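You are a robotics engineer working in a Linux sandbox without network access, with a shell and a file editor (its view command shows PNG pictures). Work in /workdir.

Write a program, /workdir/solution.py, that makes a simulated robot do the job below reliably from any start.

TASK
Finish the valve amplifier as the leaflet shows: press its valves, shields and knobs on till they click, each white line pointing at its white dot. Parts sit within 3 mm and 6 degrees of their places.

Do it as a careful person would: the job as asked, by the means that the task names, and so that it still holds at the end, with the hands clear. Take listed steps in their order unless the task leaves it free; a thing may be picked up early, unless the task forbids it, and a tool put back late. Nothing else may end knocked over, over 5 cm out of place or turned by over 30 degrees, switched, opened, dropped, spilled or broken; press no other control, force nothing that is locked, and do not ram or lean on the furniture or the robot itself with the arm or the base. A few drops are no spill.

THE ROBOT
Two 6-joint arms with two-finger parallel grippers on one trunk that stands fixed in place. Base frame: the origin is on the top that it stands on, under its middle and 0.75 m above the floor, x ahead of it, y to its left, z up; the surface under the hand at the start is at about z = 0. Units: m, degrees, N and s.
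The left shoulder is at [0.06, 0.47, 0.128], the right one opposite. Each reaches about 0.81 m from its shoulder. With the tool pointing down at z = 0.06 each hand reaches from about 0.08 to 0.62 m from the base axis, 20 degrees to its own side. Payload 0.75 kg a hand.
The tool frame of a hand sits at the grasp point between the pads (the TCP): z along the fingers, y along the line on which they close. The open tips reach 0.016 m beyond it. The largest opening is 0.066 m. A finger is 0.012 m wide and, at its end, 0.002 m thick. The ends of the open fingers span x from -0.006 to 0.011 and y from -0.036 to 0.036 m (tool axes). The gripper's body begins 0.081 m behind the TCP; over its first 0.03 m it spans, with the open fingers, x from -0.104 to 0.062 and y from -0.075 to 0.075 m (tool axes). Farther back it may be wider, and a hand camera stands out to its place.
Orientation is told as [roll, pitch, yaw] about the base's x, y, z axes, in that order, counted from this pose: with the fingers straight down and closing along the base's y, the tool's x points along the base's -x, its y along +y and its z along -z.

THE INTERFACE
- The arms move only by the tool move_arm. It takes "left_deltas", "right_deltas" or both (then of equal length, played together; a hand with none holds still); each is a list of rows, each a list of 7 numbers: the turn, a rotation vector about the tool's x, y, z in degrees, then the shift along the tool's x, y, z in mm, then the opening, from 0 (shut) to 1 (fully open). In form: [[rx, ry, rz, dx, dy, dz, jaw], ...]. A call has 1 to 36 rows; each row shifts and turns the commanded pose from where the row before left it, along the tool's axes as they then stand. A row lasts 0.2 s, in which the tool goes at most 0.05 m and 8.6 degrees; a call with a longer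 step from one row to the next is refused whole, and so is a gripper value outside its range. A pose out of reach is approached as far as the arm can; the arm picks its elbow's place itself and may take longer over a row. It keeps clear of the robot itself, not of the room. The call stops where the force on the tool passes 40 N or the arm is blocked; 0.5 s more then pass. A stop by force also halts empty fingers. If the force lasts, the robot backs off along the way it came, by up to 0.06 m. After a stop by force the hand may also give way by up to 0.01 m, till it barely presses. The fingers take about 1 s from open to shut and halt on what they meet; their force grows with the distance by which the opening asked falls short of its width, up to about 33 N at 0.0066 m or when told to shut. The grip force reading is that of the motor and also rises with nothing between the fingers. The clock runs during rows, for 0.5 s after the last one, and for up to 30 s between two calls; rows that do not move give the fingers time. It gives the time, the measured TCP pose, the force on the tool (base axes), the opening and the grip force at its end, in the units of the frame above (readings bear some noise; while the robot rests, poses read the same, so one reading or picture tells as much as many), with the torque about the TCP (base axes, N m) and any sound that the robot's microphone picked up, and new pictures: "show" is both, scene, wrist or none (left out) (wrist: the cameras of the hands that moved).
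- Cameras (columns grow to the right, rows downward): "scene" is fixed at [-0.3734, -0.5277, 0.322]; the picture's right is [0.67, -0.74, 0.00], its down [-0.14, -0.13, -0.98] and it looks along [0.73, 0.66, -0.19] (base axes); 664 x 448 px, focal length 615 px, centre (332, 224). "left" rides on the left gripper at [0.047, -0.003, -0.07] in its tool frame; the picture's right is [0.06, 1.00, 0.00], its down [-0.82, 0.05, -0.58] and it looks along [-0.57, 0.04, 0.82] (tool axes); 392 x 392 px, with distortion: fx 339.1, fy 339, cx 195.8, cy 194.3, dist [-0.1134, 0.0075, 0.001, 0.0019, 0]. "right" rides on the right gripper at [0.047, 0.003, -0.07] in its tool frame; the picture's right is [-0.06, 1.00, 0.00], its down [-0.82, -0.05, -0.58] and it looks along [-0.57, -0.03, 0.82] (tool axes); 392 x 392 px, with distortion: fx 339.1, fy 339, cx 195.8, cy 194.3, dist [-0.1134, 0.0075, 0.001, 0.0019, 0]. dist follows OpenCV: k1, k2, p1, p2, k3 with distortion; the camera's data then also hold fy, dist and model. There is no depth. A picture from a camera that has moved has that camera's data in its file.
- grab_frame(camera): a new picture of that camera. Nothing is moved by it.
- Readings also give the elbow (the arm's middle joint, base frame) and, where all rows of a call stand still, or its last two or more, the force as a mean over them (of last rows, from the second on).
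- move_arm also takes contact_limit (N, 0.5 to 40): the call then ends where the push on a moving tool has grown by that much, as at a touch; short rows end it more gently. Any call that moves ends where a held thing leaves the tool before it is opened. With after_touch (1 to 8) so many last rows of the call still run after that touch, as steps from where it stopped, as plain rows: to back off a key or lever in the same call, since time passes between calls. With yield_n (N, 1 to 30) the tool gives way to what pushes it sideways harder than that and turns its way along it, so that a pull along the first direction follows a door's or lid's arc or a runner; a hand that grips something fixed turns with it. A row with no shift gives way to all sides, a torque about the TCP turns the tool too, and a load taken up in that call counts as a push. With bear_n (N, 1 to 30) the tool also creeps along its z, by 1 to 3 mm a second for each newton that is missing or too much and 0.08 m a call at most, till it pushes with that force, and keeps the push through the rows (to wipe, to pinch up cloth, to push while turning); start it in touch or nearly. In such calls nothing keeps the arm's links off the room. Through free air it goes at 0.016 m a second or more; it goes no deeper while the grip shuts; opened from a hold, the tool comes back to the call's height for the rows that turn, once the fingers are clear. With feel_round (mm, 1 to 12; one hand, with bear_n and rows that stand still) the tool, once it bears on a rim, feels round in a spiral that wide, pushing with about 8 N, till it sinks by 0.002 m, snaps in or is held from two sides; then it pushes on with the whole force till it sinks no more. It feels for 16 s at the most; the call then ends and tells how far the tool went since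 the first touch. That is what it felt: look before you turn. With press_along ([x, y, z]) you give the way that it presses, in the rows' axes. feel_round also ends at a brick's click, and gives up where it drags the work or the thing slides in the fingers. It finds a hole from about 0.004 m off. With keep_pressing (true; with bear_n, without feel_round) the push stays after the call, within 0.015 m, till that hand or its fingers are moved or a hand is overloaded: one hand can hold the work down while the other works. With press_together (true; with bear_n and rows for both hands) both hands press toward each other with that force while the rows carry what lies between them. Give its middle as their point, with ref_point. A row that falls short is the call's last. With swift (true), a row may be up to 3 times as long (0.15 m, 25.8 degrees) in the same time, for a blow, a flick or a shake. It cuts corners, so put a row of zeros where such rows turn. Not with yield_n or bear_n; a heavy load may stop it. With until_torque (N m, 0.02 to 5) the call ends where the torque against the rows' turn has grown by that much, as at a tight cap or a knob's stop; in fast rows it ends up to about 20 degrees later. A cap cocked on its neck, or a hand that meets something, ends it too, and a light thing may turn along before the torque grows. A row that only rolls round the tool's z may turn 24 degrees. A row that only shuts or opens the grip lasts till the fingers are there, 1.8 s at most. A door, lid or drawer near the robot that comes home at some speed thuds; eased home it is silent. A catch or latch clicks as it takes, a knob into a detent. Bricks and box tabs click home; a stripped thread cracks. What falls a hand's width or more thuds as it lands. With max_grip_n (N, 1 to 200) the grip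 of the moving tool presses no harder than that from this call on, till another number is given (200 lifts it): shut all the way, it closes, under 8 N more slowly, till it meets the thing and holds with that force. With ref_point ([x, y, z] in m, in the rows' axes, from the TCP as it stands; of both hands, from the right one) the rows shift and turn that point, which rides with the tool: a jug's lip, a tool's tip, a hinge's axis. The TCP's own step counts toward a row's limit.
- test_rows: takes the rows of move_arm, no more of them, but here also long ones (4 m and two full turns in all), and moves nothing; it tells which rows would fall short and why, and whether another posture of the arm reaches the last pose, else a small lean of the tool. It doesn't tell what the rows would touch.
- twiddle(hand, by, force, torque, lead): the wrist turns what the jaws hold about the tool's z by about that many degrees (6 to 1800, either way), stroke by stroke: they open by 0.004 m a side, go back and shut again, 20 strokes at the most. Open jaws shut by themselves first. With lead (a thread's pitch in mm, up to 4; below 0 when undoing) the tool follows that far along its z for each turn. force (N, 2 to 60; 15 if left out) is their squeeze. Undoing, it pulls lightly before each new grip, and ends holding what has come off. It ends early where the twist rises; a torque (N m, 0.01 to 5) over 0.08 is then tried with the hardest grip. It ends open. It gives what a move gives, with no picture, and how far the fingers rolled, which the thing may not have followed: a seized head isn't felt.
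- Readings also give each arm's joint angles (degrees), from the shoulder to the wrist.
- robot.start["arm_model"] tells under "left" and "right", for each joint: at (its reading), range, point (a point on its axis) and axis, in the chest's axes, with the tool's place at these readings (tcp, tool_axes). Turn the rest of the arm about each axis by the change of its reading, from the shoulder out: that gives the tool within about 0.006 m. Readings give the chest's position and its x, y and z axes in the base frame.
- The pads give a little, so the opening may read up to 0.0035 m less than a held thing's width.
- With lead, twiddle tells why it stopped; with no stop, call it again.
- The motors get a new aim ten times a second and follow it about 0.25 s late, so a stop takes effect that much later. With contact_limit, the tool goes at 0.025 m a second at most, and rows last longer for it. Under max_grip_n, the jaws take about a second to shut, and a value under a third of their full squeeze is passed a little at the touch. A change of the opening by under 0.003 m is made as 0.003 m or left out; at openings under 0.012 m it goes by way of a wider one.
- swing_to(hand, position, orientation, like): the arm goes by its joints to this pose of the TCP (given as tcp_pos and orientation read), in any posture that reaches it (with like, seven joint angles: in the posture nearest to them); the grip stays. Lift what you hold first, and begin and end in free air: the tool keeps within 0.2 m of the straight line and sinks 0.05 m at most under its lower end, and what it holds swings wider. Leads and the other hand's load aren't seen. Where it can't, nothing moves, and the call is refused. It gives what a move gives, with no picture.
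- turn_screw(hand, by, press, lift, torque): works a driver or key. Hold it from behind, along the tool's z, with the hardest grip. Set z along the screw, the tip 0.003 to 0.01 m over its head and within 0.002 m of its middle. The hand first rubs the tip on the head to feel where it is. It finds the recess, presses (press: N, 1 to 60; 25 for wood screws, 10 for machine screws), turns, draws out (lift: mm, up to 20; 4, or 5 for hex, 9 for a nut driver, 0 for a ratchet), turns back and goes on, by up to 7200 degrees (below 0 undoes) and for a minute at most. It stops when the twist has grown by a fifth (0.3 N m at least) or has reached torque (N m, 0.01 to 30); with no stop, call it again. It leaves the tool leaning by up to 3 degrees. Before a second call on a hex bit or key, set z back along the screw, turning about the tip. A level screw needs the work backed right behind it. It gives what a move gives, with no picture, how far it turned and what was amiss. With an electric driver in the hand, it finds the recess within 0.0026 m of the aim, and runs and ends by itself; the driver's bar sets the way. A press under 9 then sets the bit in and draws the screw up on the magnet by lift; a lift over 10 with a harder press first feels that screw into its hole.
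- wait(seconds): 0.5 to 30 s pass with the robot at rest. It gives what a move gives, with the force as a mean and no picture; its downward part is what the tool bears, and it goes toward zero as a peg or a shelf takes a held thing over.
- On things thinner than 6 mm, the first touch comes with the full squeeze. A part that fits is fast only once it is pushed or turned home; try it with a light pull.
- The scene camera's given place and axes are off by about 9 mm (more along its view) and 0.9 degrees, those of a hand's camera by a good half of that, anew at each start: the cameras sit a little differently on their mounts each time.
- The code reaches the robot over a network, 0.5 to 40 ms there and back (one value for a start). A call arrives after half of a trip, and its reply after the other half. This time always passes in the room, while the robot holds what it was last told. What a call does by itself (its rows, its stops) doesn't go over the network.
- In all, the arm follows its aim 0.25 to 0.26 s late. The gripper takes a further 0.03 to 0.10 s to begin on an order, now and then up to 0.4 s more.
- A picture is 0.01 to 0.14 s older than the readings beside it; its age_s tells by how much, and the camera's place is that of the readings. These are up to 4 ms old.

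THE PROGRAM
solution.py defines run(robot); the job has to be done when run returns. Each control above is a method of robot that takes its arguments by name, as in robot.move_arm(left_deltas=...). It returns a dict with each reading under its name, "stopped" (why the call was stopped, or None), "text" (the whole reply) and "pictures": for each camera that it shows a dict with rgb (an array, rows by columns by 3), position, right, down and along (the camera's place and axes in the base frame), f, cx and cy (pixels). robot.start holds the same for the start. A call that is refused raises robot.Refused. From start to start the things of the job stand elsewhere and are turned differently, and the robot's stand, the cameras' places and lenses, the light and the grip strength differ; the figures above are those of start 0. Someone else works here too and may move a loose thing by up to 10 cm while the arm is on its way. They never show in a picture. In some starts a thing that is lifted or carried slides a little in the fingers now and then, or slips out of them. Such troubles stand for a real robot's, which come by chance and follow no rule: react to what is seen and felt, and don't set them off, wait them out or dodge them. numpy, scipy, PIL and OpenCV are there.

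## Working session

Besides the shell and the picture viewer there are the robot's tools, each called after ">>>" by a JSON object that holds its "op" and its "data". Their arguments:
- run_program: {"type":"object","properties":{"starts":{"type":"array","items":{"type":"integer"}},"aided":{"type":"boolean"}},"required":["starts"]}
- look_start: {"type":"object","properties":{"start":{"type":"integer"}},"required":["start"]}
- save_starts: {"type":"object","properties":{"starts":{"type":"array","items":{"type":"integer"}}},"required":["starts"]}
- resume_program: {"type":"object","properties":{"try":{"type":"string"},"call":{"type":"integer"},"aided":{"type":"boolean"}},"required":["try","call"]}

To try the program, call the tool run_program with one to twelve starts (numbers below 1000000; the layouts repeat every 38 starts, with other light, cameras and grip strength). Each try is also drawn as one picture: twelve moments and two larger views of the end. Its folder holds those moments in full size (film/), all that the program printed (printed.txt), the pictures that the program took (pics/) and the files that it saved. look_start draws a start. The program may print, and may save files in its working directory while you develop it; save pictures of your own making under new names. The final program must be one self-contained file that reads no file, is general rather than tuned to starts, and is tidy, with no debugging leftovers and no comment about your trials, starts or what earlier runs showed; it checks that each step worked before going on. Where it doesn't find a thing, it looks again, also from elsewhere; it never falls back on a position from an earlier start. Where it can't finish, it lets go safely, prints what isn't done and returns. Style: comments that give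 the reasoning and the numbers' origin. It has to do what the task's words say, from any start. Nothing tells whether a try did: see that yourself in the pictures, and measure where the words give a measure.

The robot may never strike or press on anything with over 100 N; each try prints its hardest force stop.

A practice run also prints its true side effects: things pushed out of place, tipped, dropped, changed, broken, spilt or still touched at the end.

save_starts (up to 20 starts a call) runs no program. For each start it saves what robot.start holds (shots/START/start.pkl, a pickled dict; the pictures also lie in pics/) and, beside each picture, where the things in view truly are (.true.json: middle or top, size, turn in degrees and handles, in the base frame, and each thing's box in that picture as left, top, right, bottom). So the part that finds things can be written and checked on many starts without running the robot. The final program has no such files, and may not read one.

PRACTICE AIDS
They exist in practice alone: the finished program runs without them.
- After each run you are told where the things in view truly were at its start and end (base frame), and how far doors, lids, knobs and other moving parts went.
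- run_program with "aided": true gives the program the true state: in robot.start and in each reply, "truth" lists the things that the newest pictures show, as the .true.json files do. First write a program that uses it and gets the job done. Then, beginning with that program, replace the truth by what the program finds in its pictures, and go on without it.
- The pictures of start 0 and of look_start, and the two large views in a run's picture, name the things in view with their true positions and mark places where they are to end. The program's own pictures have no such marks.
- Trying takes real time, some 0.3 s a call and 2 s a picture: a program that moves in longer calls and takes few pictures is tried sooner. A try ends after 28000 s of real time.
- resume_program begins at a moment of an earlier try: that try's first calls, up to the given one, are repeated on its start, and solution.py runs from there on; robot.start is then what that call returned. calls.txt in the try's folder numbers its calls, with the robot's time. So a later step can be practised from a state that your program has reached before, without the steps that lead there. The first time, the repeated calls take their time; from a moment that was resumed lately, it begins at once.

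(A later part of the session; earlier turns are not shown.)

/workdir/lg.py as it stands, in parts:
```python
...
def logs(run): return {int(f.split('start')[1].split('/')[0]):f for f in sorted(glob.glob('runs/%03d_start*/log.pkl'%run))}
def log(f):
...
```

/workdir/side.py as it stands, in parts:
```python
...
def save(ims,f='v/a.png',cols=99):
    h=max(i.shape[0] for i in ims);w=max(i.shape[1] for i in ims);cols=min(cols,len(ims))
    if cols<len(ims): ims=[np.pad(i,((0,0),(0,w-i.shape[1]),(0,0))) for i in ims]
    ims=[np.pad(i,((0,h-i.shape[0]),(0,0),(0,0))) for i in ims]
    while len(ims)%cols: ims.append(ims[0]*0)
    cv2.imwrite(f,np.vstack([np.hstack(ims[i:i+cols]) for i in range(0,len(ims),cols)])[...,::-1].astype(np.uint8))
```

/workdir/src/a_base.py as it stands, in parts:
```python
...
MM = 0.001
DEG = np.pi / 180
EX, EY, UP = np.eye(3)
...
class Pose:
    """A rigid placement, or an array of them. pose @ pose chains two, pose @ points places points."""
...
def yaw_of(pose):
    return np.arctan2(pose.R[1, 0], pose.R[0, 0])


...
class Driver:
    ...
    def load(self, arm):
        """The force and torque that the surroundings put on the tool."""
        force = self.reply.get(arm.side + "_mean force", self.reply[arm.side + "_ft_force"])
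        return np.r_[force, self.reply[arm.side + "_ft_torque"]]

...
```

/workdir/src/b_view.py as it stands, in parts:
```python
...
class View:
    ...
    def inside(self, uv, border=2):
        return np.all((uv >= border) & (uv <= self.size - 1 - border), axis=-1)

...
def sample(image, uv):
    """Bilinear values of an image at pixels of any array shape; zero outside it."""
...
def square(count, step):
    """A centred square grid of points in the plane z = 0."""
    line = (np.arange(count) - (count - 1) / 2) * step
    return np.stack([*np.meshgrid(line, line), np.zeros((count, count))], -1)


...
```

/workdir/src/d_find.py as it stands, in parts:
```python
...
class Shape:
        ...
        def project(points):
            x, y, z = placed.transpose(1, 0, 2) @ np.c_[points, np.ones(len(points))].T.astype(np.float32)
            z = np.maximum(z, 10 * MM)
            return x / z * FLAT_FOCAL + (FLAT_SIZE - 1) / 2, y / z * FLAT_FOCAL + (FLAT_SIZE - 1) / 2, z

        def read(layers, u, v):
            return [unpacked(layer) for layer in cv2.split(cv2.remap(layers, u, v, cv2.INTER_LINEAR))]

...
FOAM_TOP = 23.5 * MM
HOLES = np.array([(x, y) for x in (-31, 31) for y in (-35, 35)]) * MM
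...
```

```bash
cd /workdir; cut -c1-420 runs/027_start1/log.txt
```

```text
 195  19 cal [0.31 0.05 0.  ] cpu 11
 332  51 survey [1, 1, 1] tal1:0.28 sho91:0.24 sho92:0.21 tal34:0.15 shi90:0.25 shi102:0.26 kno2:0.36 kno3:0.30 kno87:0.20  cpu 56
 384  55 examine short valve [221. 384.  15.] n 4 q0.27 f794  e-0.7,0.6,0.2 t92/92 
 384  55 plan short valve left c6.3 r4.7 h38 b7 p-51 roll236 g5.1 > UP [334. 237.  45.] cpu 61
 408  58    pre0.32 [closed w28.0 e-0.7,0.4,1.1 t92/92] [lifted w28.0 e-1.3,-0.0,0.2 t92/92]
 482  60    [hover w28.0 e0.2,-0.7,-0.2 t1/1 y-155.2] 8:9.7 2:8.9 7:9.0 2:8.0 7:9.9 2:9.0 7:9.2 2:7.5 7:6.1 2:3.9 [down w28.1 e-4.5,0.6,-0.1 t1/46]
 483  61   put e50.9,47.3,30.0 t0/92 
 507  65 examine short valve [325. 231.   1.] n 4 q-0.18 f63  e41.9,41.3,-14.4 t164/92 GONE
 507  65 SETBACK a short valve is not where it was
 703 101 examine short valve [456. 331.  15.] n 4 q0.19 f577  e-0.5,0.3,-0.0 t90/92 
 703 101 survey [1, 1, 1] tal0:0.28 sho91:0.20 tal35:0.15 sho90:0.19 shi91:0.27 shi102:0.28 kno2:0.33 kno86:0.19 kno1:0.25  cpu 107
 739 105 examine short valve [456. 331.  15.] n 4 q0.18 f459  e-0.4,0.3,-0.3 t90/92 
 739 105 plan short valve left c10.6 r2.0 h36 b13 p-57 roll291 g3.4 > UP [261. 301.  45.] cpu 118
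 777 109 examine short valve [284. 190.  16.] n 4 q0.23 f481  e0.7,0.5,0.5 t88/92 
 777 109 plan short valve left c23.2 r-4.3 h27 b11 p-64 roll304 g2.9 > UP [261. 301.  45.] cpu 129
 812 112    pre0.24 [closed w25.9 e0.6,0.9,-1.1 t91/92] [lifted w25.9 e0.4,0.6,-0.7 t92/93]
 840 114    [hover w25.9 e0.2,1.2,0.6 t1/2 y-32.1] 8:10.0 2:2.2 [down w25.9 e-0.1,1.7,0.2 t1/1 y-31.5]
 841 115   put e0.9,2.8,-0.0 t0/0 
 863 119 examine short valve [259. 298.  45.] n 4 q0.25 f459 l0.63 e-0.7,0.5,-0.4 t0/0 y0.4 
 863 119 plan short valve left c0.0 r5.2 h37 b1 p-0 roll180 g5.2 > GOAL [307. 128.  86.] cpu 137
 894 122    pre0.20 [closed w28.3 e-0.7,-0.1,-0.4 t0/0 y0.4] [lifted w28.3 e0.1,-0.2,-0.0 t1/0 y-0.5]
 918 125    [L-0.1 c0.91 e-0.6,0.1,0.1 t1/1 y-0.2] 8:6.9 2:1.8 [L0.9 c0.90 e-0.5,-0.1,0.5 t0/0 y0.2] F16:19 F21:26 [pressed w28.3 e-0.3,0.2,-0.6 t0/0 y0.3]
 918 126   put e0.0,-0.0,0.0 t0/0 y1.0 FITTED
 941 130 examine short valve [284. 191.  15.] n 4 q0.21 f580  e0.5,0.6,0.1 t92/92 
 941 130 plan short valve left c16.8 r3.3 h4 b6 p95 roll47 g3.5 > LIE [420. 291.  15.] cpu 150
 980 133    pre0.32 [closed w4.3 e-0.6,-0.3,-0.6 t91/93] [lifted w4.3 e-0.3,-0.6,-0.4 t92/93]
1001 134    [down w4.3 e-0.6,0.8,-0.7 t90/92]
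1002 135   put e2.0,9.2,-0.3 t90/91 
1018 139 examine short valve [418. 283.  15.] n 4 q0.19 f683  e-0.2,0.9,-0.2 t90/91 
1018 139 plan short valve left c6.2 r4.5 h55 b7 p37 roll270 g5.3 > UP [261. 301.  45.] cpu 156
1052 142    pre0.20 [closed w26.0 e0.1,0.6,-0.2 t90/92] [lifted w26.0 e0.3,0.6,0.5 t90/91]
1076 144    [hover w26.0 e0.3,0.1,0.2 t1/3 y142.9] 8:4.8 [down w26.0 e0.1,0.2,0.8 t1/3 y142.1]
1076 145   put e3.9,1.8,-0.0 t0/0 
1099 149 examine short valve [257. 299.  44.] n 4 q0.28 f530 l0.47 e0.3,0.5,-0.7 t0/0 y-1.4 
1099 149 plan short valve left c0.0 r5.0 h52 b8 p0 roll179 g5.0 > GOAL [307.  78.  86.] cpu 164
1125 152    pre0.15 [closed w26.0 e0.4,0.2,-0.7 t0/0 y-1.4] [lifted w26.0 e-0.2,0.7,-0.3 t1/0 y-1.2]
1178 155    [L0.7 c0.82 e-0.3,-0.2,-0.5 t1/1 y-1.4] 8:12.1 6:11.9 6:5.1 [L1.2 c0.87 e-0.2,0.0,-0.3 t0/1 y-0.6] F16:13 F21:25 [pressed w26.0 e0.0,0.3,-1.3 t0/0 y-0.1]
1179 156   put e0.0,0.0,0.0 t0/0 y0.0 FITTED
1201 160 examine tall valve [328. 300.  57.] n 4 q0.25 f457 l0.66 e0.2,0.5,-0.6 t0/0 y0.1 
1201 160 plan tall valve left c0.0 r5.8 h48 b11 p-0 roll180 g5.8 > GOAL [307.  27.  99.] cpu 171
1225 163    pre0.27 [closed w26.9 e0.3,0.1,-0.6 t0/0 y0.1] [lifted w26.9 e0.4,0.2,-0.3 t1/1 y-0.5]
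1340 167    [L0.2 c0.95 e0.4,0.6,-0.4 t1/1 y-0.2] 8:11.9 6:11.8 6:11.9 6:12.0 6:12.0 6:11.9 6:12.0 6:11.7 6:3.9 [L2.8 c0.90 e-0.1,0.5,-0.2 t0/0 y0.3] [L-0.3 c0.91 e-0.2,0.5,-0.3 t0/1 y2.7] F16:15 F21:23 [pressed w26.9 e0.1,-0.1,-1.3 t1/0 y2.1]
1341 168   put e0.0,-0.0,0.0 t0/0 y3.0 FITTED
1363 172 examine tall valve [349. 184.  49.] n 4 q0.18 f406  e-0.1,0.8,0.6 t34/35 
1363 172 plan tall valve left c3.8 r5.2 h49 b5 p22 roll86 g7.1 > UP [260. 239.  58.] cpu 182
1399 177 examine tall valve [349. 184.  49.] n 4 q0.19 f395  e0.1,0.9,1.0 t34/35 
1423 179    pre-0.15 [closed w26.6 e-0.1,0.8,0.9 t34/35] [lifted w26.6 e0.3,0.8,-0.1 t35/36]
1454 181    [hover w26.5 e-0.6,-0.1,1.0 t1/3 y11.1] 8:10.3 2:2.0 [down w26.6 e-1.3,0.4,1.0 t0/7 y11.4]
1455 182   put e4.0,-2.2,-0.0 t0/0 
1482 186 examine tall valve [256. 241.  58.] n 4 q0.27 f593 l0.74 e0.1,0.1,-0.1 t0/0 y-0.0 
1482 186 plan tall valve left c0.1 r5.1 h77 b6 p-7 roll178 g5.3 > GOAL [308. -22.  99.] cpu 188
1514 189    pre0.21 [closed w26.9 e-0.9,0.4,-0.1 t0/1 y-0.0] [lifted w26.9 e-0.5,0.3,0.2 t0/1 y0.3]
1640 194    [L-3.2 c0.86 e0.0,0.1,-0.1 t0/1 y0.8] [L0.0 c0.86 e-0.1,-0.6,-0.1 t1/1 y-2.2] 8:12.2 6:12.2 6:12.1 6:12.3 6:12.2 6:12.2 6:12.2 6:12.2 6:0.5 [L2.7 c0.89 e-0.2,-0.2,-0.5 t0/1 y-3.4] [L0.8 c0.92 e-0.1,-0.4,-0.5 t0/0 y0.0] F16:20 F21:23 [pressed w26.9 e0.0,0.2,-0.9 t1/0 y0.7]
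1641 195   put e0.0,0.0,0.0 t0/0 y0.0 FITTED
1664 199 examine shield [ 326. -215.   27.] n 4 q0.25 f129  e1.6,0.1,-0.5 t91/90 
1664 199 plan shield right c4.7 r4.3 h63 b6 p44 roll269 g8.3 > GOAL [307.  78.  88.] cpu 198
1691 202    pre0.14 [closed w36.0 e0.8,0.5,-0.4 t91/90] [lifted w36.0 e1.5,0.1,-0.2 t91/90]
1771 203   HEARD pop
1794 203   HEARD pop
1824 203   HEARD pop
1838 203   HEARD pop
1868 204    [hover w36.0 e0.2,-0.1,0.0 t0/1] 65:66.2 57:60.8 55:59.3 53:56.0 47:49.7 41:44.3 38:40.4 31:34.5 29:30.5 21:23.6 15:16.4 7:13.6 8:11.4 5:11.8 6:13.1 7:13.2 7:14.3 8:10.4 2:9.9 4:9.0 3:5.7 2:4.0 [pressed w36.0 e-0.9,1.3,-0.9 t0/2]
1868 205   put e0.0,0.0,-1.0 t0/0 FITTED
1892 209 examine shield [ 378. -124.   25.] n 4 q0.25 f159  e0.1,0.8,-0.5 t102/102 
1892 209 plan shield right c7.8 r4.8 h52 b5 p-59 roll185 g4.8 > UP [163.  64.  38.] cpu 211
1919 212    pre0.14 [closed w34.9 e0.1,0.4,-0.3 t103/102] [lifted w34.9 e0.7,0.2,-0.2 t103/103]
1947 213    [down w34.9 e-0.5,-0.2,0.3 t0/1]
1948 214   put e1.1,-0.8,0.0 t0/0 
1972 218 examine shield [161.  64.  38.] n 4 q0.36 f408  e-0.1,-0.3,0.5 t0/0 
1972 218 plan shield left c0.6 r5.1 h36 b4 p-18 roll213 g5.1 > GOAL [307. 128.  88.] cpu 218
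2007 221    pre0.41 [closed w36.0 e-0.3,-0.5,0.5 t0/0] [lifted w36.0 e-0.1,0.0,1.3 t1/1]
2038 223   HEARD pop
2038 223    [hover w36.0 e0.6,-0.2,0.9 t0/0] 65:62.5 54:49.9 41:38.1 29:25.9 17:13.7 5:1.7 F16:18 F21:19 F26:17 [pressed w35.1 e-2.6,4.5,-12.3 t2/0]
2039 224   put e0.0,-0.0,-1.0 t0/0 FITTED
2060 228 examine knob [ 213. -185.   17.] n 4 q0.28 f147 l0.64 e0.8,0.1,-0.2 t0/0 y-0.7 
2060 228 plan knob right c2.8 r3.9 h11 b13 p-19 roll301 g4.3 > GOAL [249. 115.  61.] cpu 221
2088 231    pre0.30 [closed w20.3 e0.9,0.1,-0.1 t0/0 y-0.6] [lifted w20.3 e1.2,0.0,0.1 t0/0 y-0.5]
2148 234    [L0.5 c0.44 e-0.7,0.0,-0.1 t0/0 y-0.8] 8:10.8 5:11.2 5:11.7 6:7.3 2:4.8 [L1.0 c0.43 e-0.7,-0.1,0.5 t0/0 y-0.9] F16:12 F21:17 [pressed w20.2 e-1.1,-0.5,0.2 t0/5 y-1.0]
2149 235   put e0.0,0.0,0.0 t0/0 y-2.0 FITTED
2175 239 examine knob [ 237. -119.   16.] n 4 q0.36 f158 l0.61 e0.5,0.4,-0.6 t0/0 y-0.6 
2175 239 plan knob right c0.6 r4.8 h10 b12 p4 roll222 g5.1 > GOAL [249.  53.  61.] cpu 225
2200 242    pre0.33 [closed w20.7 e0.5,0.6,-0.6 t0/0 y-0.6] [lifted w20.7 e0.2,0.1,-0.9 t0/1 y-0.6]
2226 245    [L1.3 c1.07 e0.3,0.5,-0.5 t0/0 y-1.3] 8:9.7 2:2.3 [L-0.2 c0.94 e-0.3,-0.2,-0.3 t0/0 y-0.1] F16:13 F21:19 [pressed w20.7 e-0.1,-0.1,0.1 t0/0 y-0.3]
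2227 246   put e0.0,-0.0,0.0 t0/0 y0.0 FITTED
2257 250 examine knob [290. -81.  11.] n 4 q0.25 f63  e0.3,-0.2,0.1 t89/88 
2257 250 plan knob right c20.6 r3.8 h9 b10 p98 roll269 g5.2 > LIE [ 444. -197.   12.] cpu 233
2287 253    pre0.32 [closed w20.0 e-0.1,-0.2,0.2 t89/88] [lifted w20.0 e0.3,0.3,0.0 t89/88]
2308 254    [down w20.0 e1.0,1.0,0.1 t90/89]
2309 255   put e1.8,0.7,0.7 t90/88 
2328 259 examine knob [ 443. -197.   11.] n 4 q0.37 f165  e1.0,1.0,-0.3 t89/88 
2328 259 plan knob right c10.7 r4.0 h12 b13 p40 roll90 g6.2 > UP [ 262. -147.   17.] cpu 238
2360 264 examine knob [ 443. -196.   10.] n 4 q0.34 f136  e1.0,1.6,-0.6 t91/88 
2386 266    pre0.00 [closed w20.2 e0.6,1.0,-0.2 t89/89] [lifted w20.2 e1.4,0.1,-0.8 t89/89]
2407 267    [down w20.2 e0.4,0.4,0.7 t0/2 y110.6]
2408 268   put e2.1,-1.5,0.0 t0/0 
2426 272 examine knob [ 260. -145.   16.] n 4 q0.35 f133 l0.68 e0.5,0.5,-0.5 t0/0 y-1.0 
2426 272 plan knob right c0.1 r5.4 h11 b12 p5 roll219 g5.4 > GOAL [250.  -9.  61.] cpu 242
2449 275    pre0.37 [closed w20.6 e0.4,0.2,-0.5 t0/0 y-1.0] [lifted w20.6 e0.4,-0.4,-0.8 t1/1 y-1.8]
2475 278    [L1.1 c1.09 e0.5,-0.3,-0.2 t0/0 y-1.0] 8:7.0 2:2.4 [L0.4 c1.11 e0.5,0.4,-0.5 t0/0 y0.1] F16:14 F21:19 [pressed w20.6 e0.5,0.1,-0.1 t0/0 y-0.5]
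2476 279   put e0.0,-0.0,0.0 t0/0 y-1.0 FITTED
```

```bash
cd /workdir; export OMP_NUM_THREADS=1 OPENBLAS_NUM_THREADS=1; cat > t26.py <<'EOF'
import sys
exec(open('lg.py').read())
np.set_printoptions(precision=1,suppress=True,linewidth=200)
for run in map(int,sys.argv[1:]):
  for s,f in logs(run).items():
    D=pickle.load(open(f,'rb'))
    if not D.get('G') or not D.get('flats'): continue
    G=Pose(*D['G']);o=''
    for name,P in zip(('valve board','knob board'),D['flats']):
        T=[t for v in D['V'] for t in v['truth'] if t['name']==name]
        if not T or not P: o+=' none';continue
        t=T[0];P=Pose(*P);o+=' %s e%s yaw %.1f |'%(name,(P.p-G@np.array(t['centre']))[:2]/MM,((yaw_of(P)-yaw_of(G))/DEG-t['yaw']+45)%90-45)
    print(run,s,o)
EOF
python3 t26.py 24 25 26 27; cat dat.py | head -40; cat t5.py
```

```text
24 25  none none
24 37  none none
24 4  none none
25 3  none none
25 31  none none
27 0  valve board e[-1.2  0.2] yaw 0.6 | knob board e[2.3 1.2] yaw 0.2 |
27 1  valve board e[-3.6  1.3] yaw -0.8 | knob board e[ 0.9 -0.1] yaw 0.3 |
27 10  valve board e[ 0.1 -0.5] yaw -0.6 | knob board e[0.2 0.6] yaw -0.0 |
27 25  valve board e[-1.5  0.8] yaw 0.3 | knob board e[ 0.8 -0.3] yaw 0.2 |
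27 3  valve board e[0.2 0.1] yaw -0.3 | knob board e[-0.9 -0.4] yaw -0.3 |
27 4  valve board e[-3.2  0.1] yaw 0.2 | none
exec(open('side.py').read())
FILES={int(f.split('start')[1].split('/')[0]):f for f in sorted(glob.glob('runs/02[23]_start*/data.pkl'))}
def data(s):
    D=pickle.load(open(FILES[s],'rb'));arms=aload(D['arms']);amp=Pose(*D['amp']);V=[]
    if '022_' in FILES[s] or '023_' in FILES[s]:
        for a in arms.values(): a.errors=a.errors+np.eye(17)[8]*0.0007
    for v in D['V']:
        w=vload(arms,v);w.tag=v['tag'];V.append(w)
    t=[t for t in D['truth'] if t['name']=='valve amplifier'][0]
    G=amp@flat_pose(*t['centre'][:2],t['yaw']*DEG).inv()
    for t in D['truth']+D['P']: t['c']=G@np.array(t['centre']) if 'centre' in t else None
    return arms,amp,V,D['P'],D['truth']
def crop(v,p,half=0.06,n=240):
    z=unit(p-v.camera.p);R=axes_from(z,v.camera.R[:,0]);g=p+square(n,2*half/n)@R.T
    return np.clip(cv2.remap(v.rgb,v.project(g).astype(np.float32),None,cv2.INTER_CUBIC),0,255).astype(np.uint8)
SH={'short valve':SHORT,'tall valve':TALL,'valve shield':SHIELD,'pointer knob':KNOB}
def overlay(v,sh,p,a,half,n=240):
    im=crop(v,p,half,n);R=axes_from(unit(p-v.camera.p),v.camera.R[:,0]);eye=unit(v.camera.p-p);F=sh.frames(a[None],eye[None])[0]
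    k=int(round(np.arcsin(np.clip(F[:,2]@eye,-1,1))/(5*DEG)))+18;L=sh.lines@F.T+p;Q=(L-v.camera.p)@R;uv=Q[...,:2]/Q[...,2:]*np.linalg.norm(p-v.camera.p)/(2*half/n)+(n-1)/2
    for w,l in zip(sh.weights[k],uv):
        if w: cv2.circle(im,tuple((l.mean(0)*16).astype(int)),14,(0,255,0),-1,cv2.LINE_AA,4)
    return im
def mosaic(E,grid):
    A=np.array([np.where(e.shows(grid)[...,None],np.exp(sample(e.picture,e.pixels(grid)))-LOGC,np.nan) for e in E if e.shows(grid[::8,::8]).any()])
    import warnings;warnings.simplefilter('ignore');return np.clip(np.nan_to_num(np.nanmedian(A,0)),0,255).astype(np.uint8)
def scene(s,arms,amp):
    sc=Scene(arms.values());sc.amp=amp;F={**pickle.load(open('flat0.pkl','rb')),**pickle.load(open('flat1.pkl','rb'))}
    sc.valve_board,sc.knob_board,sc.leaflet=(Pose(*F[s,n]) for n in('valve board','knob board','amplifier leaflet'));sc.clutter=[];return sc
def evcrop(e,p,half=0.06,n=200):
    R=axes_from(unit(p-e.camera.p),e.camera.R[:,0]);g=p+square(n,2*half/n)@R.T;m=sample(e.edges,e.pixels(g))
    hsv=np.dstack([(np.arctan2(m[...,1],m[...,0])/DEG%360)/2,np.full((n,n),200),np.clip(np.hypot(m[...,0],m[...,1])*220,0,255)]).astype(np.uint8)
    t=(sample(e.cues,e.pixels(g))[...,:3]*255).astype(np.uint8)
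    return [crop(e.view,p,half,n),cv2.cvtColor(hsv,cv2.COLOR_HSV2RGB),t]
import sys,resource
exec(open('dat.py').read())
rng=np.random.default_rng(0);out={}
for s in list(FILES)[int(sys.argv[1])::2]:
    arms,amp,V,P,T=data(s);sc=Scene(arms.values());sc.amp=amp;t0=time.process_time();V=[v for v in V if v.tag=='survey'];y=amp.p[1];N={t['name']:t for t in T};o=[]
    ev=lambda V:[Evidence(v,sc.boxes()) for v in V];L,R=([v for v in V if v.arm.side==x] for x in SIDES)
    sc.leaflet=find_flat(LEAFLET,ev(L[4:8]+R[4:8]),(.48,y-.22),(.68,y+.22),(-2,-1.15),rng)
    sc.valve_board=find_flat(VALVE_BOARD,ev(L[:8]),(.12,y+.1),(.48,y+.4),(0,np.pi),rng)
    sc.knob_board=find_flat(KNOB_BOARD,ev(R[:8]),(.12,y-.4),(.48,y-.1),(0,np.pi),rng);t1=time.process_time()
    for p,n in((sc.leaflet,'amplifier leaflet'),(sc.valve_board,'valve board'),(sc.knob_board,'knob board')): o.append('%.0f'%(np.linalg.norm((p.p-N[n]['c'])[:2])/MM) if p else 'NONE')
    sc.clutter=[]
    find_parts((SHORT,TALL),ev(L),sc,(.08,y+.05,0),(.54,y+.45,.008),rng)
    find_parts((SHIELD,KNOB),ev(R),sc,(.08,y-.42,0),(.54,y-.05,.008),rng)
    for p in sc.parts:
        t=min([t for t in P if SH[t['name']] is p.kind],key=lambda t:np.linalg.norm(t['c']-p.pose.p));d=np.linalg.norm(t['c']-p.pose.p)/MM;tl=np.arccos(p.pose.R[2,2])/DEG
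        o.append('%s%s%.2f'%(p.kind.name[:2],'' if d<4 and abs(tl-t['tilt'])<8 else '!!(%.0f,%.0f,%d)'%(d,tl,t['tilt']),p.quality))
    print(s,'%.0f+%.0fs'%(t1-t0,time.process_time()-t1),[k.name for k in sc.missing()] or '',' '.join(o),flush=True)
```

```bash
cd /workdir; export OMP_NUM_THREADS=1 OPENBLAS_NUM_THREADS=1; cat > t27.py <<'EOF'
exec(open('lg.py').read())
ims=[]
for s in (1,4,0):
    arms,sc,V=log(logs(27)[s]);B=sc.valve_board;g=B@(square(330,.5*MM)+UP*FOAM_TOP)
    W=[v for v in V if v.tag in('survey','examine') and v.inside(v.project(g[::329,::329]),-20).all()]
    for v in W[:3]+[w for w in W if w.tag=='examine'][:1]:
        im=np.clip(255*(sample(v.rgb,v.project(g))/255)**.6,0,255).astype(np.uint8).copy()
        for h in HOLES: cv2.circle(im,tuple((h/.5/MM+164.5).round().astype(int)),11,(255,0,0),1)
        cv2.rectangle(im,(int(164.5-112),int(164.5-131)),(int(164.5+112),int(164.5+131)),(255,0,0),1)
        cv2.putText(im,'%d %d'%(s,v.n),(4,14),0,.5,(255,255,0),1);ims.append(im)
save(ims,cols=4)
EOF
python3 t27.py
```

```text
(no output)
```

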